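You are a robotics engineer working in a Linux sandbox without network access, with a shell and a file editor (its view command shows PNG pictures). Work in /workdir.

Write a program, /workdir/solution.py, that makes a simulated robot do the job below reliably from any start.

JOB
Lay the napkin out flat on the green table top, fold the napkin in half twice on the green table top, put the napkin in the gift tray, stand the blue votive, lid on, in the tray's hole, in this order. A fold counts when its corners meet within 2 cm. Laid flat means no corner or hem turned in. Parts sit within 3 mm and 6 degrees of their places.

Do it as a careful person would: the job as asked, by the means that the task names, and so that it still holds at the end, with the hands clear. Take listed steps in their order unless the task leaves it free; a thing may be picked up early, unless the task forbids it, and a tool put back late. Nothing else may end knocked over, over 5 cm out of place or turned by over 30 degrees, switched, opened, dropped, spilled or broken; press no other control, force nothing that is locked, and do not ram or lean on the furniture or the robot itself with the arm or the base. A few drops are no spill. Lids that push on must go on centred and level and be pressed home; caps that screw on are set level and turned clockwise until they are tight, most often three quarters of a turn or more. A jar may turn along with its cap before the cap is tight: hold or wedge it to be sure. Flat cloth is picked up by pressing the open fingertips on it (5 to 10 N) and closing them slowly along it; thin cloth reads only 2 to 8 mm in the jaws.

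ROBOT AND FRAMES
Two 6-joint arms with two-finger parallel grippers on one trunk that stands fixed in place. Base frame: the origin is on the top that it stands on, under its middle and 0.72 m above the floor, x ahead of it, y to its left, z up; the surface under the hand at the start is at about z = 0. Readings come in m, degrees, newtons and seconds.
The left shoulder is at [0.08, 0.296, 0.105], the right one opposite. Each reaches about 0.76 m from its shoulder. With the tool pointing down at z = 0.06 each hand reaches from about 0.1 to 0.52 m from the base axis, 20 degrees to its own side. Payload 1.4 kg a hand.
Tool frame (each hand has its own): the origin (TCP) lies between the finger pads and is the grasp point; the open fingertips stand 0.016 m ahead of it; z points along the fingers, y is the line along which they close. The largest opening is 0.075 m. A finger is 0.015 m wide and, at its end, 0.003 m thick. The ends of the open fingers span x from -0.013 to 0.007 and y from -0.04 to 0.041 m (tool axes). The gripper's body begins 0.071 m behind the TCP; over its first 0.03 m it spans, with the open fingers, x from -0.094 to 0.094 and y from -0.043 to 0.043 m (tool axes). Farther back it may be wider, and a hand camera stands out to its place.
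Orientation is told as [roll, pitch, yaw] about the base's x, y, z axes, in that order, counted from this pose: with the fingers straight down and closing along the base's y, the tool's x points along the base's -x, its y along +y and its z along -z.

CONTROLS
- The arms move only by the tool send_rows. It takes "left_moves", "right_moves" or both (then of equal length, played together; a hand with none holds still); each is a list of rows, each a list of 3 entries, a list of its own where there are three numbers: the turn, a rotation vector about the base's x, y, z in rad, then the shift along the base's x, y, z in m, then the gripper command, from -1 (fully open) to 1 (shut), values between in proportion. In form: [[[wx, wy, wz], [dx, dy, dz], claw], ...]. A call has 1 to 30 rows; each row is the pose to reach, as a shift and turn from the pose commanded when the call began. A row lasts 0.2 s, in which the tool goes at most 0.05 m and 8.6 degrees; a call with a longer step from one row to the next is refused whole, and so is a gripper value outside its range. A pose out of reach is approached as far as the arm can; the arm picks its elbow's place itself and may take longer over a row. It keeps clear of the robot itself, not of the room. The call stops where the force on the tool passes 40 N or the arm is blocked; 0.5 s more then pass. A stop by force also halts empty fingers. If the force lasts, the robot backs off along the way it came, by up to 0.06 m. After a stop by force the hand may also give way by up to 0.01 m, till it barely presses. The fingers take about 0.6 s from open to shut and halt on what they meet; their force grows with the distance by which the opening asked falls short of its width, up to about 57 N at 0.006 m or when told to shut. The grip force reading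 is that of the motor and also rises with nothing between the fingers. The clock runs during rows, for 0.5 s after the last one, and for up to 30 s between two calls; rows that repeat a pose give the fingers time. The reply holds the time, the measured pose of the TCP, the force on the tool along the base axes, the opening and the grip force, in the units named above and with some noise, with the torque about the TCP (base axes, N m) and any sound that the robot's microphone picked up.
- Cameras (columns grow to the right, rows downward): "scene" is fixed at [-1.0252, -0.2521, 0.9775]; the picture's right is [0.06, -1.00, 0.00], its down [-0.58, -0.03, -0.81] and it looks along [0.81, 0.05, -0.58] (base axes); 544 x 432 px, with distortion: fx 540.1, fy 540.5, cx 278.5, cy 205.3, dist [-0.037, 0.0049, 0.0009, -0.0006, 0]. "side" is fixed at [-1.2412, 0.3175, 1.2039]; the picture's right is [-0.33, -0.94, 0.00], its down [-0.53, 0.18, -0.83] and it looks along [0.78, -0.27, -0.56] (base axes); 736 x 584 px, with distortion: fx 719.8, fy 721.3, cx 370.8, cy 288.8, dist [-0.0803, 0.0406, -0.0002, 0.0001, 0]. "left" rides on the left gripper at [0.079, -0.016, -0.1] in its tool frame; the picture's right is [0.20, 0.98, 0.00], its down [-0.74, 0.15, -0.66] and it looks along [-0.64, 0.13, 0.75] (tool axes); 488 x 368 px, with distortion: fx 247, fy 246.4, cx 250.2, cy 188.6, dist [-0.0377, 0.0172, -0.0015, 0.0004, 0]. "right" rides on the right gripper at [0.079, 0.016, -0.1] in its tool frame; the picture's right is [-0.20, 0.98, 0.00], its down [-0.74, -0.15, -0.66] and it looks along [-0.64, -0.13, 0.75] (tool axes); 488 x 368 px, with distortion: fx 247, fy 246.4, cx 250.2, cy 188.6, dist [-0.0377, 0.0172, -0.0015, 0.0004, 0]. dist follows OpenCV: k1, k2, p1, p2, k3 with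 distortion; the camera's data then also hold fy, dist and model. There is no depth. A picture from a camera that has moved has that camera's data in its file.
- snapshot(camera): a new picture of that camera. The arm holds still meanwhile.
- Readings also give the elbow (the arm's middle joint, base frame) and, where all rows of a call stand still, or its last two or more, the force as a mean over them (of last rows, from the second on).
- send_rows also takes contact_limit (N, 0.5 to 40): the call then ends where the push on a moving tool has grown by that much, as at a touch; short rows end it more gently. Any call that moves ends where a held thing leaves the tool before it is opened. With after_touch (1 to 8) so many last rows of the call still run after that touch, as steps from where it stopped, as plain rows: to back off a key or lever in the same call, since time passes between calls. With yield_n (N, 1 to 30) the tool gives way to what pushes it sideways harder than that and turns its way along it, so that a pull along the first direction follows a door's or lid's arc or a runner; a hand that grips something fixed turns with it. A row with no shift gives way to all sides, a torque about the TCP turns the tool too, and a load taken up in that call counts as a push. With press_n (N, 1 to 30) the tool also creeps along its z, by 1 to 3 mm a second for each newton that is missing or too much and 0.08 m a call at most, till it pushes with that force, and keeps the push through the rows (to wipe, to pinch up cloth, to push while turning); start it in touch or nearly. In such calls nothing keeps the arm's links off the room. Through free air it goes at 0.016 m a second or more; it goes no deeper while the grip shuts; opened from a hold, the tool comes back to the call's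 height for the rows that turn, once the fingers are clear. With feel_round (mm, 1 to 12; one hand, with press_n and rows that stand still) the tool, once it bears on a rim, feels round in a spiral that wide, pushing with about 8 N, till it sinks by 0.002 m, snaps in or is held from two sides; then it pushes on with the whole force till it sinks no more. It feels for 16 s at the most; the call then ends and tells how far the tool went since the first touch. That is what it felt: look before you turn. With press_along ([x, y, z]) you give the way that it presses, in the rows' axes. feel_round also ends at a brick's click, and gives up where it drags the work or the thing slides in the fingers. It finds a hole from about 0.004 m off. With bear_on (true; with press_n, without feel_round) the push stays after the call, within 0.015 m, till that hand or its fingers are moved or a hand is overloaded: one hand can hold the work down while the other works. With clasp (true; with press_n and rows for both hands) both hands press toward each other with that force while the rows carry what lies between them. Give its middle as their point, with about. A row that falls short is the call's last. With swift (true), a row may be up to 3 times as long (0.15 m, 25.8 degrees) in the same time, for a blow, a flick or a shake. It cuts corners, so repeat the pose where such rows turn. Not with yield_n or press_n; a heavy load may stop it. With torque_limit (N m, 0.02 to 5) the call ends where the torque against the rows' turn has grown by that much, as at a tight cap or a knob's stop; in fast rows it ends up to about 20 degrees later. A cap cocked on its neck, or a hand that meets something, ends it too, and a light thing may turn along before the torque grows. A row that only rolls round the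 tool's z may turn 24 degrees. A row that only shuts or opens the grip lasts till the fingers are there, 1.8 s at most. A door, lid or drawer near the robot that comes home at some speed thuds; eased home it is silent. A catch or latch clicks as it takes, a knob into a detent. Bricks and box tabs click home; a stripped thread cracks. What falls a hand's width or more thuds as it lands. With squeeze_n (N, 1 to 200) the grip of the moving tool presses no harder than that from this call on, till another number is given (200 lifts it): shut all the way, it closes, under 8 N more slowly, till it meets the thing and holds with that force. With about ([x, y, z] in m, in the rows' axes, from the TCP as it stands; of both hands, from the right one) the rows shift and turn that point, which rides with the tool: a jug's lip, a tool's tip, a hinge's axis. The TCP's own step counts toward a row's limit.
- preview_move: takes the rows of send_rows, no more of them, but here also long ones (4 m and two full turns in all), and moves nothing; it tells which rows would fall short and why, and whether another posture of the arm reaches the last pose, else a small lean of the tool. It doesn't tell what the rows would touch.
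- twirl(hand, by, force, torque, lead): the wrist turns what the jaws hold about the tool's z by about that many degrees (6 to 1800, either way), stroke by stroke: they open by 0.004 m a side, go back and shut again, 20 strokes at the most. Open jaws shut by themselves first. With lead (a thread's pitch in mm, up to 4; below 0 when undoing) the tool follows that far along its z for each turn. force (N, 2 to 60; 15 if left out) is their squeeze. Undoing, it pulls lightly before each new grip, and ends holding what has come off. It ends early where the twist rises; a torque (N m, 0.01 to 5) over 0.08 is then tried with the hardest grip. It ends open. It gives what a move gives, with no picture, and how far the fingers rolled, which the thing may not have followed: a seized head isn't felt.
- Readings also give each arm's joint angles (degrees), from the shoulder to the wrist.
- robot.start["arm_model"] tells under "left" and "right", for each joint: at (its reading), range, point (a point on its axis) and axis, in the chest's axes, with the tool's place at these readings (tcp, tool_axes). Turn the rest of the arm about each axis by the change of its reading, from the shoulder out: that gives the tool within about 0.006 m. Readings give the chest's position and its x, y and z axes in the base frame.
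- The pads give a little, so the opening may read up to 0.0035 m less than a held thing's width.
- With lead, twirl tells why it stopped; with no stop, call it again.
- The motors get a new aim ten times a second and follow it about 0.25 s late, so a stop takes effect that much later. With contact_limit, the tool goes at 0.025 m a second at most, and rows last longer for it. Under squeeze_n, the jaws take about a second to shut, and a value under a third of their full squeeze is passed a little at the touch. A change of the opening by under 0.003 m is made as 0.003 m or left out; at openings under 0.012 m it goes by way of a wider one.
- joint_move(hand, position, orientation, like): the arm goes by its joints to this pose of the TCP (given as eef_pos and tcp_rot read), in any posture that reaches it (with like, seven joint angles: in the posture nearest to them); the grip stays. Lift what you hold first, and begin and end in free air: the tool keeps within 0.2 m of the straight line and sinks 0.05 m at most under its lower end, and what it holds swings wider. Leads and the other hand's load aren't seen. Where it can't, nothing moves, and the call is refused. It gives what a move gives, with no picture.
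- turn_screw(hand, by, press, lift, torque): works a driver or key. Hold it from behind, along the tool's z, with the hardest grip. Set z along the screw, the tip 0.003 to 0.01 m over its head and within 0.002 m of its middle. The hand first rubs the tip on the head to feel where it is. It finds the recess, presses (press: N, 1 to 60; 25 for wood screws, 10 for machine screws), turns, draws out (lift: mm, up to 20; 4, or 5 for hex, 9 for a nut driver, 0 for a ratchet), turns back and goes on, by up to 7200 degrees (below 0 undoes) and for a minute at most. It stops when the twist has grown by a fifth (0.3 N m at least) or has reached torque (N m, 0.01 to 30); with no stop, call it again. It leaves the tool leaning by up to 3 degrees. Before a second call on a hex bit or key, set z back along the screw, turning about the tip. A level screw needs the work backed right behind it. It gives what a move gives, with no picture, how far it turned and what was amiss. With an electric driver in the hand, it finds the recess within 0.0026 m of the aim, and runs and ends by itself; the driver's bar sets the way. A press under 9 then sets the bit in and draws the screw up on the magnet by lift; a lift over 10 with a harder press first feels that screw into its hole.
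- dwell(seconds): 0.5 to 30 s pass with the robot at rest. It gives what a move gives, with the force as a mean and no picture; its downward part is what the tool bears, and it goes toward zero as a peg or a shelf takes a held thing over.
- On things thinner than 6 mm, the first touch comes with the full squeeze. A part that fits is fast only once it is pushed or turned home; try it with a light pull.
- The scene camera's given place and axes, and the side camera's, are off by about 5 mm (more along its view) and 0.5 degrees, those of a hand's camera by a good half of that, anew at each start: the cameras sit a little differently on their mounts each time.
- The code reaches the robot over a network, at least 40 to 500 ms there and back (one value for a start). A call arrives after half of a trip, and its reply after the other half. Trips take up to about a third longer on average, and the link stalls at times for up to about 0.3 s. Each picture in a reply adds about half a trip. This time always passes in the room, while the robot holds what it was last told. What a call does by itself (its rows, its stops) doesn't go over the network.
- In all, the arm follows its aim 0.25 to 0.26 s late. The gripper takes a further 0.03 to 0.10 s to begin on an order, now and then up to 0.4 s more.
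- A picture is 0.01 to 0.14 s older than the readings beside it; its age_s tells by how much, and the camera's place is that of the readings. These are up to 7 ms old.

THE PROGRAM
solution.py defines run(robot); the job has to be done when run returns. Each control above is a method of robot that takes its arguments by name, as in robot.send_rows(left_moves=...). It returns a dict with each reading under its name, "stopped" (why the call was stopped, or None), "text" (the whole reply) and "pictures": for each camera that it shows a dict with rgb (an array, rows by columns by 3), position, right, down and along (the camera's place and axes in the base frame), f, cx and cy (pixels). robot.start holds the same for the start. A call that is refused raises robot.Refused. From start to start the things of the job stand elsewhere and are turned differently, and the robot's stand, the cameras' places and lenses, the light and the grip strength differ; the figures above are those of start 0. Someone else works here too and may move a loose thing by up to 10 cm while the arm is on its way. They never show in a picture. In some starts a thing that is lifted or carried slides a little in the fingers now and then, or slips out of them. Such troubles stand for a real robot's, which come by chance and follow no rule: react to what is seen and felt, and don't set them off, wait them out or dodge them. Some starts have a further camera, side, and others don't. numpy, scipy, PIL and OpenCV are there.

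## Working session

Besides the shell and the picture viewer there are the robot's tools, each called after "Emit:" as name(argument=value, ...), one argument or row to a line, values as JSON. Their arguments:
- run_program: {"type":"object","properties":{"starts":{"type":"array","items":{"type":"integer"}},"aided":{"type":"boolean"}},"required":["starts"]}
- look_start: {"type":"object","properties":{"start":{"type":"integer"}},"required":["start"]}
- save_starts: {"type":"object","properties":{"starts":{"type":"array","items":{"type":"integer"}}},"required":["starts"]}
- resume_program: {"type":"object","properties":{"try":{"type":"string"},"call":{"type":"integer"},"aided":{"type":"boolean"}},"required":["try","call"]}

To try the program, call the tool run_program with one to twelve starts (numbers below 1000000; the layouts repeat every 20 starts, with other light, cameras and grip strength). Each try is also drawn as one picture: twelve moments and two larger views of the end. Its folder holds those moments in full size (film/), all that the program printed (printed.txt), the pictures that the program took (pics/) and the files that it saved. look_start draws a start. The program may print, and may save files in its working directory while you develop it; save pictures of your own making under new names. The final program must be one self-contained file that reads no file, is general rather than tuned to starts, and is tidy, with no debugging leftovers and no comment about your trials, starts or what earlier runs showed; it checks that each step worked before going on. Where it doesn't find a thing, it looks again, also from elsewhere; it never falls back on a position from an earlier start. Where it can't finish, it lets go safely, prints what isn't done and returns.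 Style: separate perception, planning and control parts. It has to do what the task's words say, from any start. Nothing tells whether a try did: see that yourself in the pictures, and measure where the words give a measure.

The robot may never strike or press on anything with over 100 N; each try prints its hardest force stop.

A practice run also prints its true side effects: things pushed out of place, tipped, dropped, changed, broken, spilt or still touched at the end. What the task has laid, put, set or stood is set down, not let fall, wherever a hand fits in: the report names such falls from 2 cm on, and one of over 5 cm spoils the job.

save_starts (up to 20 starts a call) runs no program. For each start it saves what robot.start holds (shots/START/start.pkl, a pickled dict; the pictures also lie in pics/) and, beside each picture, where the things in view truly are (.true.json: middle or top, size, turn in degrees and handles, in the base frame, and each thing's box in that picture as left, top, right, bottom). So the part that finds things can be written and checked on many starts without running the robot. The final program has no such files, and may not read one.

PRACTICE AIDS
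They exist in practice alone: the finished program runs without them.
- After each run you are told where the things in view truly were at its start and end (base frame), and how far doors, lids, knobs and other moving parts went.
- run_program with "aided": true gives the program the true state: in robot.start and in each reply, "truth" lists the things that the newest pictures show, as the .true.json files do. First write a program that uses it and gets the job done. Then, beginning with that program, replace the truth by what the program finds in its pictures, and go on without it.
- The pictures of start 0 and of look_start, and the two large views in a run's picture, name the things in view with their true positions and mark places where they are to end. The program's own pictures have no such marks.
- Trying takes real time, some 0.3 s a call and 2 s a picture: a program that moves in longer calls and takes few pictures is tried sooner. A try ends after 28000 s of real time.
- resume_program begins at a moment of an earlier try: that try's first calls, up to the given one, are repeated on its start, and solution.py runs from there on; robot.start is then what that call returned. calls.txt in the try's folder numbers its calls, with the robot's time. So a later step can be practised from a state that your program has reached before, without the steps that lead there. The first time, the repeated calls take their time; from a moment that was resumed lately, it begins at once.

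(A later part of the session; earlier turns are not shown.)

```bash
cd /workdir && cat src/j_grip.py src/m_hands.py
```

```text
YAWS = np.radians(np.arange(0, 360, 15))


class Pinch:
    """How a hand pinches up cloth: it comes down at `place` and shifts by `gather` while it shuts.
    It may be aimed at a `corner` of the cloth, or at the start of a white stripe, going in the direction `stripes`."""

    def __init__(self, place, axes, opening, gather=(0.0, 0.0), corner=None, stripes=None):
        self.place, self.axes, self.opening = np.array(place[:2]), axes, opening
        self.gather, self.corner, self.stripes = np.array(gather), corner, stripes

    def bolder(self):
        """The same pinch, wider and farther into the cloth."""
        return Pinch(self.place + 0.005 * unit(self.gather), self.axes, self.opening + 0.007, self.gather)


class Hold:
    """A place to pinch the cloth: the point where two edges meet, and the direction half way between them.
    The cloth will be pulled taut from there along `line`; `care` tells how much it matters to close along that."""

    OPENING = 0.038

    def __init__(self, point, inward, line, care=0.0, margin=0.014, corner=None):
        self.point, self.inward, self.line = np.array(point[:2]), inward, line
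        self.care, self.margin, self.corner = care, margin, corner
        self.normals = np.array([heading(inward - np.pi / 4), heading(inward + np.pi / 4)])

    @classmethod
    def at_corner(cls, corner, side):
        return cls(corner.point, bearing(corner.inward), bearing(corner.sides[side]), 2.5, 0.009, corner)

    def moved(self, point, angle):
        return Hold(point, self.inward + angle, self.line + angle, 0.0, self.margin)

    def gather(self, yaw):
        """How the hand moves while it shuts, so that neither finger pulls at the rest of the cloth."""
        closing = np.stack([-np.sin(yaw), np.cos(yaw)], -1)
        return self.OPENING / 2 * np.abs(closing @ self.normals.T) @ self.normals

    def open_place(self, yaw):
        return self.point + self.margin * self.normals.sum(0) + self.gather(yaw)

    def pinch(self, axes, share=0.5):
        """The hand makes only that share of the move, as more of it tilts the soft wrist."""
        yaw = yaw_of(axes)
        return Pinch(self.open_place(yaw), axes, self.OPENING, share * self.gather(yaw), self.corner)


class Across:
    """A place to pinch the cloth with the outer finger on `point` and the other one from there along `line`, or nearly so."""

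    care = 9.0

    def __init__(self, point, line, opening):
        self.point, self.line, self.opening = point, line, opening

    def gather(self, yaw):
        closing = np.stack([-np.sin(yaw), np.cos(yaw)], -1)
        return self.opening / 2 * closing * np.sign(closing @ heading(self.line))[..., None]

    def open_place(self, yaw):
        return self.point + self.gather(yaw)

    def pinch(self, axes, share=0.5):
        yaw = yaw_of(axes)
        return Pinch(self.open_place(yaw), axes, self.opening, share * self.gather(yaw))


class Grips:
    """The postures in which a hand has both fingertips on the table at a hold, cheapest first."""

    LEANS = np.radians([0, 8, -8, 16, -16, 24, -24, 31, -31, 38, -38, 45, -45])

    def __init__(self, arm, hold):
        self.yaws = YAWS + hold.line
        index, leans = (x.ravel() for x in np.meshgrid(np.arange(len(YAWS)), self.LEANS))
        axes = turn(self.yaws[index, None] * UP) @ TOOL_DOWN @ turn(leans[:, None] * [0.0, 1.0, 0.0])
        places = hold.open_place(self.yaws[index])
        q, reached = arm.reach(np.c_[places, np.full(len(index), 0.004)], axes)
        clearance = arm.clearance(q, None)
        costs = (leans / np.radians(28)) ** 2 + hold.care * np.cos(YAWS[index]) ** 2
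        costs += 0.3 * (q[:, 5] / np.radians(100)) ** 4 + 40 * np.maximum(0.01 - clearance, 0)
        for back, least in ((0.0, arm.OFF_FOOT - 0.005), (0.06, arm.OFF_FOOT + 0.005)):
            reached &= np.linalg.norm(places - back * axes[:, :2, 2] - arm.chain.foot, axis=1) > least
        order = [i for i in np.argsort(costs) if reached[i] and clearance[i] > 0.001]
        self.q, self.axes, self.index, self.costs = q[order], axes[order], index[order], costs[order]


def paired_grips(arms, grips):
    """For each two yaws (left, right): the least cost of grips that leave room between the arms, and these grips."""
    left, right, count = grips["left"], grips["right"], len(YAWS)
    costs, choice = np.full((count, count), np.inf), np.zeros((count, count, 2), int)
    if len(left.q) and len(right.q):
        radii, a, b = arms["left"].chain.ball_radius, arms["left"].balls(left.q), arms["right"].balls(right.q)
        apart = cdist(a.reshape(-1, 3), b.reshape(-1, 3)).reshape(len(a), len(radii), len(b), len(radii))
        room = (apart - radii[:, None, None] - radii).min((1, 3)) - Arm.NEIGHBOUR_MARGIN - 0.02
        total = np.where(room > 0, left.costs[:, None] + right.costs + 15 * np.maximum(0.02 - room, 0), np.inf)
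        i, j = np.unravel_index(np.argsort(-total, axis=None), total.shape)
        costs[left.index[i], right.index[j]], choice[left.index[i], right.index[j]] = total[i, j], np.c_[i, j]
    return costs, choice


class Carry:
    """Pinches that take the cloth at `holds` and lay it down at `goals`, each hand turning with it.
    `cost` is infinite if there are none."""

    TWIST_COST = 0.4        # for a hand that turns one step more or less than the cloth

    def __init__(self, arms, holds, goals):
        self.turns = {h: goals[h].line - holds[h].line for h in HANDS}
        take, lay = ({h: Grips(arms[h], places[h]) for h in HANDS} for places in (holds, goals))
        (take_costs, take_choice), (lay_costs, lay_choice) = paired_grips(arms, take), paired_grips(arms, lay)
        for axis, hand in enumerate(HANDS):
            start, end = arms[hand].facing(holds[hand].point), arms[hand].facing(goals[hand].point)
            wound_up = np.abs(wrap(take[hand].yaws - start) + self.turns[hand] + start - end) > np.radians(170)
            np.moveaxis(take_costs, axis, 0)[wound_up] = np.inf
        twists = list(itertools.product((0, -1, 1, -2, 2), repeat=2))
        totals = np.array([take_costs + np.roll(lay_costs, np.negative(t), (0, 1)) + self.TWIST_COST * np.dot(t, t)
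                           for t in twists])
        twist, *first = np.unravel_index(np.argmin(totals), totals.shape)
        self.cost = float(totals.min())
        if np.isfinite(self.cost):
            last = (np.array(first) + twists[twist]) % len(YAWS)
            self.take = {h: holds[h].pinch(take[h].axes[i]) for h, i in zip(HANDS, take_choice[tuple(first)])}
            self.lay = {h: goals[h].pinch(lay[h].axes[i], 1.0) for h, i in zip(HANDS, lay_choice[tuple(last)])}
class Hands:
    """What the hands do with cloth."""

    PINCH_PRESS, RELEASE_PRESS, SQUEEZE = 7.5, 3, 52
    THINNEST, TIGHT = 0.0004, 0.0045       # openings: with any cloth, and with all layers clamped

    def __init__(self, motion, eyes):
        self.motion, self.eyes = motion, eyes

    def park(self, hand, aside=0.12, roll=0.0):
        """Takes the hand out of the other one's way, to that far outside its own foot."""
        motion, arm = self.motion, self.motion.arms[hand]
        point = at_height(arm.chain.foot + [0.15, SIGN[hand] * aside], 0.15)
        motion.travel({hand: arm.reach(point, arm.easy_axes(point, arm.facing(point) + roll)[None])[0][0]}, FULL_OPENING)

    def holds_cloth(self, *hands):
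        return all(self.THINNEST < self.motion.reading(h, "opening") < 0.02 for h in hands)

    def through(self, stages, **options):
        """Takes both hands through the stages; returns whether they got there with the cloth."""
        stopped = self.motion.go({h: [stage[h] for stage in stages] for h in HANDS}, slack=0.06, **options)
        if stopped == "fell short":
            stopped = self.motion.go(stages[-1], slack=0.06)
        return not stopped and self.holds_cloth(*HANDS)

    def press(self, moves, force, speed=0.18, least_rows=3, **options):
        """Sets the fingers on the table just below them and plays the moves, keeping up their push."""
        motion = self.motion
        paths = motion.plan(moves, speed, least_rows)[0]
        motion.play({h: [(motion.aimed_joints(h), motion.opening[h])] * 5 + path for h, path in paths.items()},
                    rest=1, press_n=force, press_along=[0, 0, -1], **options)

    def hover(self, pinches):
        """Brings the open hands above their pinches."""
        postures, neighbour = {}, None
        for hand, pinch in pinches.items():
            arm = self.motion.arms[hand]
            q, reached = arm.reach(at_height(pinch.place, 0.004), pinch.axes[None])
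            postures[hand], miss = arm.follow(at_height(pinch.place, 0.07), pinch.axes, q[0], neighbour)
            neighbour = arm.balls(postures[hand])
            if not reached[0] or miss > 0.02:
                return False
        return not self.motion.travel(postures, FULL_OPENING, floor=0.06)

    def look_again(self, hand, pinch, napkin):
        """Aims the pinch anew from close by. Returns whether the cloth is still where it was."""
        view = self.eyes.picture(hand)
        close = ClothView(view, pinch.place, 0.11, self.eyes.open_table)
        if pinch.stripes is not None:
            pinch.place = close.stripe_start(pinch.place, pinch.stripes)
        if pinch.corner:
            offsets = [c.point - pinch.corner.point for c in close.corners() if c.score > 0.6 * pinch.corner.score]
            offset = min(offsets, key=np.linalg.norm, default=np.ones(2))
            if np.linalg.norm(offset) < 0.012:
                pinch.place = pinch.place + offset
                return True
        return not (napkin and napkin.has_moved(view))

    def come_down(self, pinches, napkin):
        """Brings the open fingers down onto the cloth, unless it no longer lies as the map shows it."""
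        return self.hover(pinches) and all(self.look_again(h, p, napkin) for h, p in pinches.items()) and self.touch_down(pinches)

    def touch_down(self, pinches):
        motion = self.motion
        above = {h: Move(tip_over(p.place, 0.018, p.axes), p.axes, p.opening) for h, p in pinches.items()}
        return not (motion.go(above, speed=0.12, least_rows=2, rest=1) or
                    motion.go({h: motion.leading(h, tip_over(p.place, 0.006, p.axes), p.axes) for h, p in pinches.items()}, least_rows=2))

    def pinch(self, pinches, napkin=None, tries=3):
        """Pinches up the cloth; returns whether all the hands hold it. A hand that comes up empty tries again."""
        motion = self.motion
        down = self.come_down(pinches, napkin)
        for tries_left in reversed(range(tries)):
            if not down:
                break
            self.press({h: [Move(motion.aim(h)[0] + at_height(p.gather, 0.0) * share, opening=p.opening * (1 - share))
                            for share in (0.5, 1.0)] for h, p in pinches.items()}, self.PINCH_PRESS, squeeze_n=self.SQUEEZE)
            pinches = {h: p.bolder() for h, p in pinches.items() if not self.holds_cloth(h)}
            if not pinches:
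                return True
            if tries_left:
                motion.go({h: Move(motion.aim(h)[0] + UP * 0.018, opening=0.02) for h in pinches}, least_rows=3)
                down = self.touch_down(pinches)
        return False

    def unpinch(self, pinches, wider=0.014):
        """Undoes pinches on the table, the fingers wiping the cloth back to where they took it from."""
        motion = self.motion
        moves = {}
        for hand, pinch in pinches.items():
            start, wipe = motion.aim(hand)[0], at_height(pinch.gather, 0.0) * (1 + wider / pinch.opening)
            moves[hand] = [Move(motion.arms[hand].off_foot(start - wipe * share), opening=(pinch.opening + wider) * share)
                           for share in (0.4, 0.7, 1.0)]
        self.press(moves, self.RELEASE_PRESS)

    def put_down(self, pinches):
        """Lowers whatever the hands hold to the table and lets go."""
        motion = self.motion
        shut = {h: p for h, p in pinches.items() if motion.opening[h] < 0.02}
        aims = {h: motion.aim(h) for h in shut}
        if any(point[2] > 0.02 for point, _ in aims.values()):
            middle = np.mean([point for point, _ in aims.values()], axis=0)
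            shift = np.array([np.clip(middle[0] - middle[2], 0.14, 0.28) - middle[0], 0.0])
            motion.go({h: Move.easy(motion.arms[h], at_height(point[:2] + shift, 0.012), yaw_of(axes)) for h, (point, axes) in aims.items()},
                      slack=0.06)
            motion.go({h: Move(opening=Hold.OPENING) for h in shut}, least_rows=3)
        elif shut:
            self.unpinch(shut, wider=0.004)

    def draw_out(self, hand):
        """Hangs the cloth from the one hand that holds it, draws it across the middle of the table and lets go."""
        motion, (point, axes) = self.motion, self.motion.aim(hand)
        way = [at_height(point, max(point[2], 0.12))]
        way += [[0.22, SIGN[hand] * y, z] for y, z in ((-0.14, 0.4), (0.0, 0.2), (0.13, 0.04), (0.17, 0.012))]
        if motion.go({hand: [Move.easy(motion.arms[hand], place, yaw_of(axes)) for place in way]}, speed=0.22, slack=0.06):
            return False
        return not motion.go({hand: Move(opening=Hold.OPENING)}, least_rows=3)

    def streak(self, hand, pinch, napkin):
        """Draws the cloth out from one pinch."""
        self.park(OTHER[hand])
        done = self.pinch({hand: pinch}, napkin) and self.draw_out(hand)
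        self.put_down({hand: pinch})
        return done

    def spread(self, spread, napkin):
        """Hangs the cloth from two pinches, draws it taut and lays it down. If a hand loses it, the other draws it out."""
        if self.pinch(spread.carry.take, napkin):
            hang = Hang(spread, self.motion.arms, {h: self.motion.aim(h) for h in HANDS})
            if self.hang_up(hang) and self.lay_down(hang):
                self.unpinch(hang.releases())
                return True
            for hand in HANDS:
                if self.holds_cloth(hand) and not self.holds_cloth(OTHER[hand]) and self.motion.aim(hand)[0][2] > 0.06:
                    self.park(OTHER[hand])
                    self.draw_out(hand)
        self.put_down(spread.carry.take)
        return False

    def wipe(self, wipe, napkin):
        hand = wipe.hand
        self.park(OTHER[hand])
        if self.come_down({hand: wipe.start}, napkin):
            self.press({hand: wipe.moves(*self.motion.aim(hand))}, self.RELEASE_PRESS, least_rows=1)

    def gap(self):
        return float(np.linalg.norm((self.motion.tip("left")[0] - self.motion.tip("right")[0])[:2]))

    def hang_up(self, hang):
        """Lifts the cloth and draws it taut; returns whether it hangs so."""
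        if not self.through(hang.lift(), speed=0.2):
            return False
        self.through([hang.stretched()], contact_limit=7)
        hang.gap = np.clip(self.gap() - 0.003, hang.gap, hang.widest)
        return self.holds_cloth(*HANDS)

    def lay_down(self, hang):
        """Shakes the cloth out, lets it come to rest and lays it down."""
        stages, speeds = zip(*hang.lay())
        return (self.through(hang.shake() + [hang.ready()], speed=[0.5] * 6 + [0.15], rest=5)
                and self.through(stages, speed=speeds))

    def pinch_in_turn(self, fold, napkin):
        """For pinches too close for two upright hands: the right hand goes first and stays tilted out of the way."""
        motion, tilted = self.motion, Abreast(fold.centre, fold.line, 0.0, -2, 42, fold.inward).axes("right")
        self.park("left", aside=-0.02, roll=-1.6)
        if not self.pinch({"right": fold.pinches["right"]}, napkin, tries=1):
            return False
        place = motion.aim("right")[0]
        if motion.reading("right", "opening") > self.TIGHT:        # a flat-topped loop props the jaws open; tilted loosely, it collapses
            motion.go({"right": [Move(at_height(place, 0.006), opening=0.013), Move(at_height(place, 0.011), tilted)]}, least_rows=2)
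            motion.go({"right": Move(opening=0.0)}, least_rows=2)
        else:
            motion.go({"right": [Move(at_height(place, 0.007)), Move(at_height(place, 0.014), tilted)]})
        return self.holds_cloth("right") and self.pinch({"left": fold.pinches["left"]}, tries=1)

    def fold(self, fold, napkin):
        """Makes the fold; returns whether the cloth was held till it lay on the table."""
        motion = self.motion
        if self.pinch_in_turn(fold, napkin) if fold.inward else self.pinch(fold.pinches, napkin, tries=1):
            lift, lay = ([{h: stage.move(h, fold.gap) for h in HANDS} for stage in stages] for stages in (fold.lift, fold.lay))
            if self.through(lift, speed=0.13, rest=2) and self.through(lay, speed=fold.FLICK_SPEEDS):
                back = at_height(-heading(fold.trail), 0.0)
                motion.go({h: Move(motion.aim(h)[0] + 0.012 * back, opening=0.025) for h in HANDS}, least_rows=4)
                motion.go({h: [Move(motion.aim(h)[0] + 0.025 * back + UP * z) for z in (0.003, 0.06)] for h in HANDS}, speed=0.1)
                return True
        self.put_down(fold.pinches)
        return False

    def slide(self, hand, delivery, napkin):
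        """Draws the folded napkin along the table under the fingertips."""
        if self.come_down({hand: delivery.slide}, napkin):
            end = delivery.slide_end
            self.press({hand: Move(at_height(end.point, self.motion.aim(hand)[0][2]), end.axes)}, self.RELEASE_PRESS, speed=0.07)

    def deliver(self, hand, delivery, napkin, tray, find_tray):
        """Draws the folded napkin into the tray, which `find_tray` finds again on the way."""
        motion = self.motion
        if self.pinch({hand: delivery.pinch}, napkin) and not motion.go({hand: delivery.approach(tray)}, speed=0.15, rest=1):
            tray = find_tray()
            if self.holds_cloth(hand) and not motion.go({hand: delivery.entry(tray)}, speed=0.15):
                turned = yaw_of(motion.aim(hand)[1]) - delivery.yaw
                gather = turn(UP * turned)[:2, :2] @ delivery.pinch.gather
                self.unpinch({hand: Pinch(motion.aim(hand)[0], None, delivery.OPENING, gather)}, wider=0.004)
                return True
        self.put_down({hand: delivery.pinch})
        return False
```

```bash
cd /workdir && cat src/p_job.py src/k_foldplan.py; cat lib/x.py | sed -n 1,204p
```

```text
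class Job:
    """The steps of the job, each checked by looking. `to_do` lists what is not done yet."""

    ROUNDS, TRIES = 24, 4

    def __init__(self, motion, eyes):
        self.motion, self.eyes = motion, eyes
        self.hands, self.parts = Hands(motion, eyes), Parts(motion, eyes)
        self.tray = self.votive = self.lid = None
        self.rounds_left = self.ROUNDS
        self.steps_done = 0

    STEPS = ("lay the napkin out flat", "fold it in half", "fold it in half again", "put it in the tray",
             "put the lid on the votive", "stand the votive in the tray's hole")

    def do(self):
        napkin = self.survey_anew()
        while napkin:
            napkin = self.fold_into_tray(self.lay_out(napkin))
        self.put_lid_on()
        self.stand_votive()

    def done(self, count):
        self.steps_done = count
        print(f"{self.motion.reply['clock']:.0f} s, done: {self.STEPS[count - 1]}")

    def clear_hands(self):
        """Lowers whatever is still held till it bears on something, lets go and takes the hands away."""
        motion = self.motion
        shut = [h for h in HANDS if motion.opening[h] == 0]
        if shut:
            motion.go({h: Move(at_height(motion.aim(h)[0], 0.01)) for h in shut}, contact_limit=8, slack=0.06)
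            motion.go({h: Move(opening=FULL_OPENING) for h in shut}, least_rows=3)
        for hand in HANDS:
            self.hands.park(hand)

    def survey(self, region):
        """Looks at the napkin, which is expected in that region, until its whole outline has been seen."""
        middle = region[:, 1].mean()
        napkin = ClothMap([0.2, middle], (0.26, 0.38), self.eyes.open_table)
        targets = {h: region[SIGN[h] * (region[:, 1] - middle) > -0.03] for h in HANDS}
        for count in range(4):
            for view in self.eyes.look(targets):
                napkin.add(view)
            rim = napkin.unseen_rim()
            if napkin.area < 0.004:
                targets = {h: disc_points([0.2, middle + SIGN[h] * (0.1 + 0.08 * count)], 0.22) for h in HANDS}
            elif len(rim) < 60:
                break
            else:
                targets = {self.parts.nearest_hand(np.median(rim, axis=0)): rim[::len(rim) // 24]}
        if napkin.area < 0.004:
            raise Unfinished("the napkin was not found")
        return napkin

    def survey_anew(self):
        """Looks at the napkin where the scene camera sees it, or else between the arms."""
        points = self.parts.see("scene").napkin_points(0.02)
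        return self.survey(disc_points(np.median(points, axis=0) if len(points) > 60 else [0.2, 0.0], 0.17))

    def spread_out(self, napkin, tried, end=None):
        """One round of spreading, by the napkin's end in the direction `end` if that is given.
        Returns the napkin as it then lies, and the holds that are not worth trying next."""
        self.steps_done, self.rounds_left = 0, self.rounds_left - 1
        if self.rounds_left < 0:
            raise Unfinished("the napkin would not come right")
        arms = self.motion.arms
        streak = end and best_streak(napkin, arms, tried, [end])
        spread = None if streak else best_spread(napkin, arms, tried)
        streak = None if spread else streak or best_streak(napkin, arms, tried)
        if not spread and not streak:
            raise Unfinished("the napkin is out of reach")
        if spread and self.hands.spread(spread, napkin):
            return self.survey(spread.region()), [spread.lay.places(min(spread.widest, SIDE))]
        if streak and self.hands.streak(*streak, napkin):
            return self.survey(disc_points([0.22, 0.0], 0.2)), []
        return self.survey_anew(), tried + [[hold.point for hold in spread.holds] if spread else [streak[1].place]]

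    def lay_out(self, napkin):
        tried = []
        while not napkin.lies_neat(0):
            napkin, tried = self.spread_out(napkin, tried)
        self.done(1)
        return napkin

    def fold_into_tray(self, napkin):
        """Folds the flat napkin twice and puts it in the tray. A step is tried again while the napkin lies as before it.
        If one goes wrong, the napkin is opened again and returned as it then lies."""
        for folds, plan in enumerate((first_fold, second_fold)):
            for count in range(self.TRIES):
                fold = plan(napkin, 0.006 * count)
                napkin = self.survey(fold.region()) if self.hands.fold(fold, napkin) else self.survey_anew()
                if not napkin.lies_neat(folds):
                    break
            if not napkin.lies_neat(folds + 1):
                return self.open_up(napkin)
            self.done(folds + 2)
        for _ in range(self.TRIES):
            if self.put_in_tray(napkin):
                return self.done(4)
            napkin = self.survey_anew()
            if not napkin.lies_neat(2):
                break
        return self.open_up(napkin)

    def open_up(self, napkin):
        """Takes a badly folded napkin by the corners of its top layer, which the folds leave on its far side, to the left."""
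        if napkin.area < 0.36 * SIDE ** 2:
            return self.spread_out(napkin, [], end=np.pi / 4)[0]
        return self.spread_out(napkin, [napkin.quadrangle()[::3]] * 3)[0]

    def find_tray(self):
        self.tray, view = self.parts.search("tray", lambda view: view.tray(), 0.15, self.tray)
        return view

    def see_tray(self, view):
        self.tray = view.tray(self.tray) or view.tray() or self.tray
        return self.tray

    def put_in_tray(self, napkin):
        """Returns whether the napkin is then seen in the tray."""
        self.find_tray()
        hand = self.parts.nearest_hand(self.tray.place)
        self.hands.park(OTHER[hand])
        delivery = Delivery(self.motion.arms[hand], napkin.quadrangle(), self.tray)
        if delivery.slide:
            self.hands.slide(hand, delivery, napkin)
            napkin = self.survey(disc_points(delivery.slide_end.point[:2] - 0.065 * heading(delivery.yaw), 0.12))
            self.hands.park(OTHER[hand])
            delivery = Delivery(self.motion.arms[hand], napkin.quadrangle(), self.tray)
        self.hands.deliver(hand, delivery, napkin, self.tray, lambda: self.see_tray(self.parts.see(hand)))
        return self.find_tray().holds_napkin(self.tray)

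    def move_part(self, shape, pose, fin_yaw, target, clear, hover, force, home):
        """Takes the lid or the votive and seats it at the place that `target` tells, from a picture or from memory.
        Returns whether it has been let go there."""
        parts, hand = self.parts, self.parts.nearest_hand(pose.place)
        cost, q = part_grip(self.motion.arms[hand], shape, pose, fin_yaw)
        held = parts.take(hand, shape, pose, q) if np.isfinite(cost) else None
        if held is None:
            return False
        for _ in range(3):
            if parts.carry(hand, shape, held, target(None), clear):
                held, place = parts.lower(hand, shape, held, target, [hover, hover])
                if place is not None and parts.seat(hand, held, place, force, home):
                    parts.let_go(hand, shape)
                    return True
            if not parts.holds(hand, shape):
                break
        parts.set_back(hand, shape, held, pose.place)
        return False

    def lid_seat(self, view):
        found = view and (view.round_thing_near(VOTIVE, self.votive) or view.round_thing(VOTIVE))
        self.votive = found or self.votive
        return self.votive.place + UP * LID_SEAT if found or not view else None

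    def hole_floor(self, view):
        hole = view and view.hole(self.see_tray(view))
        return (hole.place if hole else self.tray.at(HOLE_MIDDLE)) + UP * (TRAY_FLOOR - HOLE_MIDDLE[2])

    def put_lid_on(self):
        parts = self.parts
        for _ in range(self.TRIES):
            self.votive = parts.search("votive", lambda view: view.round_thing(VOTIVE), 0.03, self.votive)[0]
            self.lid, view = parts.search("lid", lambda view: view.round_thing(LID), 0.03, self.lid)
            if self.move_part(LID, self.lid, view.fin_yaw(self.lid), self.lid_seat, 0.088, 0.02, 10, -0.002):
                shut = parts.see(parts.nearest_hand(self.votive.place)).round_thing_near(SHUT_VOTIVE, self.votive)
                if shut:
                    self.votive = shut
                    return self.done(5)
        raise Unfinished("the lid would not go on")

    def stand_votive(self):
        parts = self.parts
        for _ in range(self.TRIES):
            self.find_tray()
            self.votive = parts.search("votive", lambda view: view.round_thing(SHUT_VOTIVE), 0.03, self.votive)[0]
            if self.move_part(SHUT_VOTIVE, self.votive, None, self.hole_floor, 0.058, 0.036, 6, 0.005):
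                view = parts.see(parts.nearest_hand(self.tray.place))
                place = self.hole_floor(None)
                standing = view.round_thing_near(SHUT_VOTIVE, Pose(place))
                if standing and np.linalg.norm(standing.place - place) < 0.01:
                    return self.done(6)
        raise Unfinished("the votive would not go into the hole")


def run(robot):
    motion = Motion(robot, robot.start["arm_model"])
    job = Job(motion, Eyes(motion, robot.start))
    try:
        job.do()
    except (Unfinished, robot.Refused) as trouble:
        print(f"Giving up: {trouble}. Not done: {'; '.join(job.STEPS[job.steps_done:])}.")
    finally:
        job.clear_hands()
class Abreast:
    """Both hands on a line through `centre`, the left one ahead in the direction `line`, each closing across it.
    They lean `apart` (left, right), and `tilt` (left, right) makes the fingers point to the right of the line.
    With their cameras turned `inward`, hands that differ in tilt can be close together without leaning apart."""

    def __init__(self, centre, line, z, apart=0.0, tilt=0.0, inward=False):
        self.centre, self.line, self.z, self.inward = np.array(centre), line, z, inward
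        self.apart, self.tilt = (dict(zip(HANDS, np.radians(np.broadcast_to(x, 2)))) for x in (apart, tilt))

    def axes(self, hand):
        along = at_height(heading(self.line), 0.0)
        yaw = self.line - np.pi * ((hand == "left") != self.inward)
        return turn(-self.tilt[hand] * along) @ turn(SIGN[hand] * self.apart[hand] * np.cross(UP, along)) @ tool_axes(yaw)

    def move(self, hand, gap):
        return Move(at_height(self.centre + SIGN[hand] * gap / 2 * heading(self.line), self.z), self.axes(hand))


class Fold:
    """A fold made from the middle: both hands pinch the cloth on the line of the fold and lift it till its two halves
    hang side by side (`lift`), then draw it down onto the table (`lay`). The half on the trailing side ends on top."""

    FLICK = (0.02, 0.172), (0.144, 0.168), (0.214, 0.168), (0.123, 0.082), (0.06, 0.035), (0.022, 0.026), (0.0, 0.013)
    FLICK_SPEEDS = [0.69] * 4 + [0.15] * 2

    def __init__(self, places, openings, stripes, apart, stretch, inward=False):
        self.centre, self.line = (places["left"] + places["right"]) / 2, bearing(places["left"] - places["right"])
        self.gap, self.inward = np.linalg.norm(places["left"] - places["right"]) + stretch + 0.001, inward
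        stand = Abreast(self.centre, self.line, 0.0, apart, 0.0, inward)
        stripes = stripes if abs(stripes @ heading(self.line)) < 0.5 else None
        self.pinches = {h: Pinch(places[h], stand.axes(h), opening, SIGN[h] * stretch * heading(self.line), stripes=stripes)
                        for h, opening in zip(HANDS, openings)}
        self.lift, self.lay, self.trail = [], [], 0.0

    def landing(self, end, trail, apart, tilts):
        """The stages from where the cloth hangs free to where the fold lies at `end`. The halves' ends curl outward when
        they leave the table and would land turned under, so a flick swings them out along `trail` as they come down."""
        self.trail = trail
        return [Abreast(end + run * heading(trail), trail + np.pi / 2, z, lean, tilt, self.inward)
                for (run, z), lean, tilt in zip(self.FLICK, apart, tilts)]

    def region(self):
        """Points all over where the folded napkin will lie."""
        end, half = self.lay[-1], (self.gap / 2 + 0.03) * heading(self.lay[-1].line)
        return np.array([at_height(end.centre + share * half + run * heading(self.trail), 0.0)
                         for share in np.linspace(-1, 1, 5) for run in (-0.02, 0.07, 0.16)])


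def first_fold(napkin, wider):
    """For the flat napkin, with pinches that much wider than the least. The strip is laid with its open side away from the robot."""
    corners, places = napkin.quadrangle(), {}
    for hand, near, far in (("right", *corners[:2]), ("left", *corners[:1:-1])):
        hidden = SIDE - np.linalg.norm(near - far)       # in ripples; the larger ones lie in the near half
        places[hand] = far + unit(near - far) * (SIDE / 2 - 0.1 * hidden - 0.4 * min(hidden, 0.007))
    across = unit(places["left"] - places["right"])
    fold = Fold({h: places[h] - SIGN[h] * 0.018 * across for h in HANDS}, [0.032 + wider] * 2, napkin.stripe_way(), 7, 0.007)
    top, *fold.lay = fold.landing(np.array([0.138, 0.0]), 0.0, (14, 14, 14, 12, 9, 7, 4), (10, 25, 38, 18, 5, 3, -2))
    fold.lift = [Abreast(fold.centre, fold.line, z, apart, tilt) for z, apart, tilt in ((0.1, 10, 0), (0.172, 14, 12))] + [top]
    return fold


def second_fold(napkin, wider):
    """For the strip. The right hand takes its open side, and the fold is laid toward the right."""
    corners = napkin.quadrangle()
    along = unit(corners[3] - corners[0])       # the first fold's own line, which is to come to lie on itself
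    middle, across = corners.mean(0), left_of(along)
    near, far = (crossing(middle, across, a, b - a) for a, b in (corners[::3], corners[1:3]))
    fold = Fold({"right": far + 0.025 * across, "left": near - 0.016 * across}, (0.032 + wider, 0.052 + wider),
                napkin.stripe_way(), (0, -4), 0.0, inward=True)
    top, *fold.lay = fold.landing(np.array([0.19, -0.1]), np.radians(87), [0] * 7,
                                  [(-5, 34)] * 3 + [(-3, 37)] * 2 + [(0, 40), (0, 42)])
    fold.lift = [Abreast(fold.centre, fold.line, z, (0, -2), tilt, True) for z, tilt in ((0.09, (-3, 37)), (0.17, (-7, 33)))] + [top]
    return fold


class Delivery:
    """The folded napkin's way into the tray. One hand draws it by the side that faces the tray, low enough for the
    rest to trail: first by pressing on it (`slide`), till the wrist can keep its turn all the way, then in a pinch."""

    OPENING, INSET, OFF_MIDDLE = 0.06, 0.014, 0.012

    def __init__(self, arm, corners, tray):
        self.arm = arm
        middles = (corners + np.roll(corners, -1, 0)) / 2
        side = int(np.argmax(middles @ (tray.place[:2] - corners.mean(0))))
        along = unit(corners[(side + 1) % 4] - corners[side])
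        ahead, away = -left_of(along), along * np.sign(along[0])
        self.yaw, self.start = bearing(ahead), middles[side] - self.INSET * ahead
        gather = away * self.OPENING / 2
        self.pinch = Pinch(self.start + self.OFF_MIDDLE * away - gather, tool_axes(self.yaw), self.OPENING, gather)
        self.slide = None
        if abs(wrap(self.yaw - arm.facing(self.pinch.place))) > np.radians(112):
            way = self._way(tray)
            self.slide = Pinch(self.start, tool_axes(self.yaw + np.pi), self.OPENING)
            self.slide_end = Move(at_height(arm.chain.foot + [0.19, 0.0] - 0.025 * way, 0.0), tool_axes(bearing(-way)))

    def _way(self, tray):
        """The direction in which the napkin goes into the tray."""
        return tray.axes[:2, 0] * np.sign(tray.axes[:2, 0] @ heading(self.yaw))

    def _move(self, xy, z, way):
        outreach = np.linalg.norm(xy - self.arm.chain.foot)
        return Move(at_height(xy, z), tool_axes(bearing(way), way * 2.4 * max(outreach - 0.4, 0.0)))

    def _end(self, tray):
        way = self._way(tray)
        return tray.at(BED_MIDDLE)[:2] + 0.066 * way + self.OFF_MIDDLE * left_of(way) * np.sign(left_of(way)[0]), way

    def approach(self, tray):
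        """Along the table to just before the tray."""
        end, way = self._end(tray)
        first = self.pinch.place + self.pinch.gather + 0.025 * heading(self.yaw)
        return [self._move(first, 0.03, heading(self.yaw)), self._move(end - 0.36 * way + [0.02, 0.0], 0.05, way)]

    def entry(self, tray):
        """Over the rim and down into the compartment."""
        end, way = self._end(tray)
        return [self._move(end - run * way, z, way) for run, z in ((0.278, 0.08), (0.118, 0.08), (0.038, 0.045), (0.0, 0.016))]
"""helpers for single experiments"""
from exp import *
def nap(e,cam='scene'):
    e.picture(cam);T=e.nap();P=np.array(T['own_corners']);log('TRUTH',e.tag,e.motion.reply['clock'],T['lies_open'],(1000*P).round().astype(int).tolist());return P
def drag(J,strokes,force=3,yaws=None):
    m,H=J.motion,J.hands
    for h,(a,b) in strokes.items():
        p=at_height(a,.05);arm=m.arms[h];ax=arm.easy_axes(p,arm.facing(p) if yaws is None else yaws[h])
        q,_=arm.follow(p+UP*.04,ax,arm.reach(p,ax[None])[0][0],m.balls(OTHER[h]));m.travel({h:q},0.0,floor=.06)
    m.go({h:Move(at_height(a,.014)) for h,(a,b) in strokes.items()},speed=.12)
    H.touch_down({h:a for h,(a,b) in strokes.items()})
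    H.press({h:[Move(at_height(b,m.aim(h)[0][2]))] for h,(a,b) in strokes.items()},force)
    for h in strokes:say(m,h,'dragged')
    m.go({h:Move(m.aim(h)[0]+UP*.06) for h in strokes},speed=.12)
def view(J,tag,h,c,r):
    J.eyes.tag=tag;J.eyes.look({h:disc_points(c,r)});T=J.eyes.nap();P=np.array(T['own_corners']);log('TRUTH',tag,J.motion.reply['clock'],T['lies_open'],(1000*P).round().astype(int).tolist());return P
def grip_at(J,h,hold,yaw):
    g=Grips(J.motion.arms[h],hold,np.array([yaw]),None);return g.q[0]
def corner_hold(P,i,margin=.01):
    inw=unit(unit(P[(i+1)%4]-P[i])+unit(P[(i-1)%4]-P[i]));return Hold(P[i],bearing(inw),0,margin)
def shot(J,tag,*hs):
    J.eyes.tag=tag
    for h in hs:J.eyes.picture(h)
    T=J.eyes.nap();P=np.array(T['own_corners']);log('TRUTH',tag,J.motion.reply['clock'],T['lies_open'],(1000*P).round().astype(int).tolist());J.eyes.tag='close';return P
def post(J,h,p,ax):
    q,ok=J.motion.arms[h].reach(at_height(p,.004),ax[None]);assert ok[0],(h,p);return q[0]
def iron(J,h,corner,inw,yaw,depth=.05,force=3):
    m,H=J.motion,J.hands;a=corner+depth*heading(inw);ax=tool_axes(yaw);q=post(J,h,a,ax)
    above,_=m.arms[h].follow(at_height(a,.08),ax,q,m.balls(OTHER[h]));m.travel({h:above},0.0,floor=.07)
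    m.go({h:Move(at_height(a,.012),ax)},speed=.12);H.touch_down({h:a});z=m.aim(h)[0][2]
    H.press({h:[Move(at_height(a-s*.0375*heading(inw),z),opening=.075*s) for s in(.33,.66,1)]},force);say(m,h,'ironed')
    m.go({h:Move(m.aim(h)[0]+UP*.08)},speed=.15)
def mid_pinch(J,pts,axs,opening=.036,force=6):
    m,H=J.motion,J.hands
    for h in pts:
        q=post(J,h,pts[h],axs[h]);above,miss=m.arms[h].follow(at_height(pts[h],.08),axs[h],q,m.balls(OTHER[h]));m.travel({h:above},opening,floor=.07)
    m.go({h:Move(at_height(pts[h],.014),axs[h]) for h in pts},speed=.12)
    for h in pts:H.touch_down({h:pts[h]})
    H.press({h:[Move(opening=opening/2),Move(opening=0)] for h in pts},force)
    for h in pts:say(m,h,'pinched')

def both_views(J,tag,c=(.215,0),r=.16):
    J.eyes.tag=tag;J.eyes.look({h:np.array([[c[0]+a*r,c[1]+SIGN[h]*b*r,0] for a,b in[(-1,0),(-1,.5),(-1,1),(-.5,1),(0,1),(.5,1),(1,1),(1,.5),(1,0),(0,.3)]]) for h in HANDS})
    T=J.eyes.nap();P=np.array(T['own_corners']);log('TRUTH',tag,J.motion.reply['clock'],T['lies_open'],(1000*P).round().astype(int).tolist(),(1000*np.linalg.norm(P-np.roll(P,1,0),axis=1)).round());J.eyes.tag='close';return P
def press(J,moves,force,settle=5,**o):
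    m=J.motion;paths,_=m.plan(moves,least_rows=3)
    return m.play({h:[(m.aimed_joints(h),m.opening[h])]*settle+p for h,p in paths.items()},rest=1,press_n=force,press_along=[0,0,-1],**o)
def pinch2(J,starts,ends,axs,opening=.036,force=6,**o):
    m=J.motion;qs={}
    for h in starts:
        qs[h],_=m.arms[h].follow(at_height(starts[h],.07),axs[h],post(J,h,starts[h],axs[h]),None)
    m.travel(qs,opening,floor=.06)
    m.go({h:[Move(tip_over(starts[h],.02,axs[h]),axs[h]),Move(tip_over(starts[h],.006,axs[h]))] for h in starts},speed=.12,least_rows=2)
    for h in starts:say(m,h,'down')
    press(J,{h:[Move(m.aim(h)[0]+at_height(ends[h]-starts[h],0)*s,opening=opening*(1-s)) for s in(.5,1)] for h in starts},force,**o)
    for h in starts:say(m,h,'pinched')
def lean_axes(yaw,apart,toward):
    """lean `apart` about the closing axis, then lean toward"""
    return turn([toward[1],-toward[0],0.])@turn(yaw*UP)@TOOL_DOWN@turn([0,apart,0])
def fold1(J,P,bias=.003):
    m=J.motion
    a,b=(P[1]+P[2])/2,(P[0]+P[3])/2;d=unit(a-b);line=bearing(d);near=heading(line+np.pi/2)
    pts={L:a-.018*d+bias*near,Rr:b+.018*d+bias*near};yaws={L:line-np.pi,Rr:line};AP=-.2
    pinch2(J,pts,pts,{h:lean_axes(yaws[h],AP,(0,0)) for h in HANDS})
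    t={h:m.tip(h)[0] for h in HANDS};c0=(t[L]+t[Rr])[:2]/2;half=np.linalg.norm(t[L]-t[Rr])/2+.003
    def at(c,z,sw=0,lean=0):
        return {h:Move(at_height(c+SIGN[h]*half*heading(line+sw),z),lean_axes(yaws[h]+sw,AP,heading(line+sw-np.pi/2)*lean)) for h in HANDS}
    def thru(*st,**o):return m.go({h:[s[h] for s in st] for h in HANDS},**o)
    sw=R(90)-line;X=lambda x:np.array([x,0.])
    thru(at(c0,.1),at(X(.25),.165,sw,.3),at(X(.335),.16,sw,.6),speed=.15,rest=2);shot(J,'top',L)
    thru(at(X(.30),.125,sw,.6),at(X(.175),.025,sw,.3),at(X(.15),.012,sw,0),speed=.15)
    return half
def fold2(J,c,yaw=0,bias=.007,op=.06):
    m=J.motion;c=np.array(c)+[0,bias]
    pinch2(J,{Rr:c},{Rr:c},{Rr:tool_axes(yaw)},opening=op)
def tighten(J,hs):
    m=J.motion
    for _ in range(3):
        weak=[h for h in hs if m.reading(h,'gripper_force')<35]
        if not weak:break
        m.play({h:[(m.aimed_joints(h),o) for o in(.00375,0,0)] for h in weak})
        for h in weak:say(m,h,'tightened')
def box_of(J,v,c):
    M=ClothMap(c,.25,J.eyes.open_table);M.add(v);b,f=M.rectangle();log('box',(1000*b).round().tolist(),round(f,2),(1000*np.linalg.norm(b-np.roll(b,1,0),axis=1)).round());return b
import os
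def variant(name):
    n=0
    while True:
        try: os.makedirs(f'/workdir/data/var/{name}/{n}');log('VARIANT',n);return n
        except FileExistsError: n+=1
def pair_at(c,line,half,z,apart,tilt=0,yawoff=None):
    """hands on a line through c; left at the + end. tilt: fingers point to the right of the line"""
    out={}
    for h in HANDS:
        g=lambda v:v[h] if isinstance(v,dict) else v
        yaw=line-(np.pi if h==L else 0)+(g(yawoff) if yawoff else 0)
        out[h]=Move(at_height(np.asarray(c)+SIGN[h]*half*heading(line),z),lean_axes(yaw,-g(apart),heading(line-np.pi/2)*g(tilt)))
    return out
def thru(m,*st,**o):
    r=m.go({h:[s[h] for s in st] for h in HANDS},**o)
    if r:log('thru',r)
def report(m,tag,want=None):
    log(tag,'room %.3f'%m.arms[L].room_beside(m.aimed_joints(L),m.balls(Rr)),*[f"{h[0]} {m.aim(h)[0]} z{m.aim(h)[1][:,2]} q{np.degrees(m.aimed_joints(h)).round().astype(int)} dev{np.degrees(np.linalg.norm(turn_vector(want[h].axes@m.aim(h)[1].T))).round() if want else ''}" for h in HANDS])
def at_pt(m,h,p,yaw,extra=(0,0)):
    """easy axes plus an extra lean"""
    p=np.array(p,float);ax=m.arms[h].easy_axes(p,yaw);return Move(p,turn([extra[1],-extra[0],0.])@ax)
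def unpinch(J,shifts,opening=.05,force=3):
    m=J.motion
    press(J,{h:[Move(m.aim(h)[0]+at_height(d,0)*opening/2*s,opening=opening*s) for s in(.4,.7,1)] for h,d in shifts.items()},force)
    m.go({h:Move(m.aim(h)[0]+UP*.05) for h in shifts},speed=.15)
def tight2(J,h,fake=False):
    m=J.motion
    for k in range(3):
        if fake or m.reading(h,'opening')<.004:return True
        o=m.reading(h,'opening')+.003+.003*k
        m.go({h:[Move(m.aim(h)[0]+UP*.001,opening=o),Move(opening=0)]},least_rows=2);say(m,h,'tightened')
    return m.reading(h,'opening')<.004
def saved_map(J,run,tag):
    M=ClothMap([.2,0],.4,J.eyes.open_table)
    for s in load_shots(run):
        if s['tag']==tag and s['cam']!='scene':M.add(view_of(s))
    return M
def truth(J,tag,cam='scene'):
    J.eyes.tag=tag;J.eyes.picture(cam);T=J.eyes.nap();P=np.array(T['own_corners']);J.eyes.tag='close'
    log('  TRUTH',tag,J.clock(),T['lies_open'],mm(P),mm(np.linalg.norm(P-np.roll(P,-1,0),axis=1)),'tips',mm(J.motion.tip(L)[0]),mm(J.motion.tip(Rr)[0]));return P
def comb_steps(J,c,M,tag):
    m,H,h=J.motion,J.hands,c.hand
    log('COMB',h,mm(c.flaw.vertex),mm(c.flaw.depth),'ear',mm(c.ear));H.park(OTHER[h])
    if not H.pinch({h:c.pinch},None,tries=2):return
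    truth(J,tag+'p',h)
    for i,mv in enumerate(c.sweep(m.aim(h)[0])):m.go({h:mv},speed=.05);truth(J,tag+'s%d'%i,h)
    H.press({h:c.wipe(m.aim(h)[0])},H.RELEASE_PRESS,speed=.07);truth(J,tag+'w',h)
class Vault:
    def __init__(s,vertex,u,d,arms,extra=.006,top=45):
        s.u,s.d,s.L,s.top=u,d,d+extra,np.radians(top);s.pin=vertex+(2*d+extra)*u;s.o=s.L+.009;s.cost=np.inf
        for hand,arm in arms.items():
            for side,off in itertools.product((-1,1),np.radians([0,15,-15,30,-30])):
                yaw=bearing(u)+off+side*np.pi/2;s.u=heading(bearing(u)+off)
                for lean in np.radians([0,10,-10,20,-20,30,-30,38,-38,45,-45]):
                    base=turn(yaw*UP)@TOOL_DOWN@turn([0,lean,0]);s.try_base=base
                    ms=[s.at(t,s.o,0,base=base) for t in(0,s.top)]
                    q,ok=arm.reach(np.array([m.point for m in ms]),np.array([m.axes for m in ms]));cl=arm.clearance(q,None)
                    c=(lean/.4)**2+(off/.3)**2+.3*np.max(q[:,5]/1.75)**4+40*max(.01-cl.min(),0)
                    if ok.all() and cl.min()>.001 and abs(q[0,5]-q[1,5])<1.5 and c<s.cost and np.linalg.norm(ms[0].point[:2]-arm.chain.foot)>.153:s.cost,s.hand,s.base,best=c,hand,base,s.u
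        if np.isfinite(s.cost):s.off=np.degrees(wrap(bearing(best)-bearing(u)));s.u=best
    def at(s,tilt,opening,shift,z=.002,base=None):
        base=s.base if base is None else base;u=at_height(s.u,0)
        Rt=turn(tilt*np.cross(UP,u));y=Rt@-u
        return Move(tip_over(s.pin+shift*s.u,z,base)+y*opening/2,Rt@base,opening)
    def start(s):
        m=s.at(-.05,s.o,0);return Pinch(s.pin-s.u*s.o/2,m.axes,s.o)
def vault_steps(J,v,tag,look=True,force=3):
    m,H,h=J.motion,J.hands,v.hand;H.park(OTHER[h]);R_=np.radians
    if not H.come_down({h:v.start()},None):log('no way');return
    lead=m.aim(h)[0]-v.at(-.05,v.o,0).point;lead_ax=m.aim(h)[1]@v.at(-.05,v.o,0).axes.T
    def step(t,*poses):
        nonlocal lead
        ms=[v.at(*p) for p in poses];H.press({h:[Move(x.point+lead,lead_ax@x.axes,x.opening) for x in ms]},force,least_rows=1)
        lead=m.aim(h)[0]-ms[-1].point
        if look:truth(J,tag+t,h);log('      tilt %.0f'%np.degrees(np.arcsin(abs(m.tip(h)[1][2,1]))),m.reply[h+'_opening'],'pin',mm(m.tip(h)[0]+m.tip(h)[1][:,1]*np.sign(m.tip(h)[1][:2,1]@v.u)*m.reply[h+'_opening']/2),mm(v.pin))
    o1=max(v.L-.005,.012)
    step('a',(0,o1+.004,0),(R_(5),o1,0))
    step('b',(v.top/2,o1,0),(v.top,o1,0))
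    step('c',(v.top*.7,o1,v.d*.4),(R_(15),o1,v.d))
    step('d',(R_(4),o1+.004,v.d+.004),(R_(2),o1+.016,v.d+.004),(R_(2),o1+.03,v.d+.004))
def true_tucks(J,M,least=.005):
    Q=np.array(J.K['kin']['own_corners']);box=M.quadrangle();out=[]
    for p in Q:
        k=np.argmin(np.linalg.norm(box-p[:2],axis=1));off=p[:2]-box[k];inw=unit(unit(box[(k+1)%4]-box[k])+unit(box[k-1]-box[k]))
        log('   corner',k,mm(box[k]),'off',mm(off@inw),mm(off@left_of(inw)),'z',mm(p[2]))
        if off@inw>2*least:out.append((k,box[k],unit(unit(off)+.5*inw),np.linalg.norm(off)/2,p[2]))
    return out
def flip_spread(J,M,across=False,x=.126):
    cs=M.square_corners();holds=Hold.at_corner(cs[1],0),Hold.at_corner(cs[2],1)
    if across:
        for h in holds:h.care=-2.5
    lay=Lay([x,0.],.5,1);lay.line,lay.hands=np.pi/2,HANDS[::-1]
    s=Spread(holds,SIDE,1.,[lay],True);s.plan(J.motion.arms);return s
def flip(J,s,M):
    H,m=J.hands,J.motion
    log('FLIP cost %.1f'%s.carry.cost,[(round(np.degrees(yaw_of(p.axes))),round(np.degrees(np.arcsin(p.axes[2,0])))) for d in(s.carry.take,s.carry.lay) for p in d.values()])
    if not H.pinch(s.carry.take,M):H.put_down(s.carry.take);return False
    hang=Hang(s,m.arms,{h:m.aim(h) for h in HANDS});hang.SWEEP=.004
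    if H.hang_up(hang) and H.lay_down(hang):
        return True
    H.put_down(s.carry.take);return False
def true_wipes(J,M,least=.0085):
    m=J.motion;Q=np.array(J.K['kin']['own_corners']);box=M.quadrangle();n=0
    for i,p in enumerate(Q):
        k=np.argmin(np.linalg.norm(box-p[:2],axis=1));inw=unit(unit(box[(k+1)%4]-box[k])+unit(box[k-1]-box[k]))
        if p[2]>least or (p[:2]-box[k])@inw>.012:
            w=Wipe(Flaw(box[k],inw,max((p[:2]-box[k])@inw,0)*.8),m.arms);log('WIPE',i,mm(p),mm(box[k]),'cost %.1f'%w.cost)
            if w.cost<8:J.hands.wipe(w,None);n+=1
    return n
def near_spread(J,M,lay):
    cs=M.square_corners();s=Spread((Hold.at_corner(cs[3],0),Hold.at_corner(cs[0],1)),SIDE,1.,[lay],True);s.plan(J.motion.arms);return s
def do_wipes(J,M,which=range(4),tag='v'):
    n=0;box=M.quadrangle()
    for f in M.flaws():
        k=np.argmin(np.linalg.norm(box-f.vertex,axis=1))
        if k in which:
            w=Wipe(f,J.motion.arms);log('WIPE',k,mm(f.vertex),mm(f.depth),'cost %.1f'%w.cost)
            if w.cost<8:J.hands.wipe(w,None);truth(J,tag,w.hand);n+=1
    return n
```

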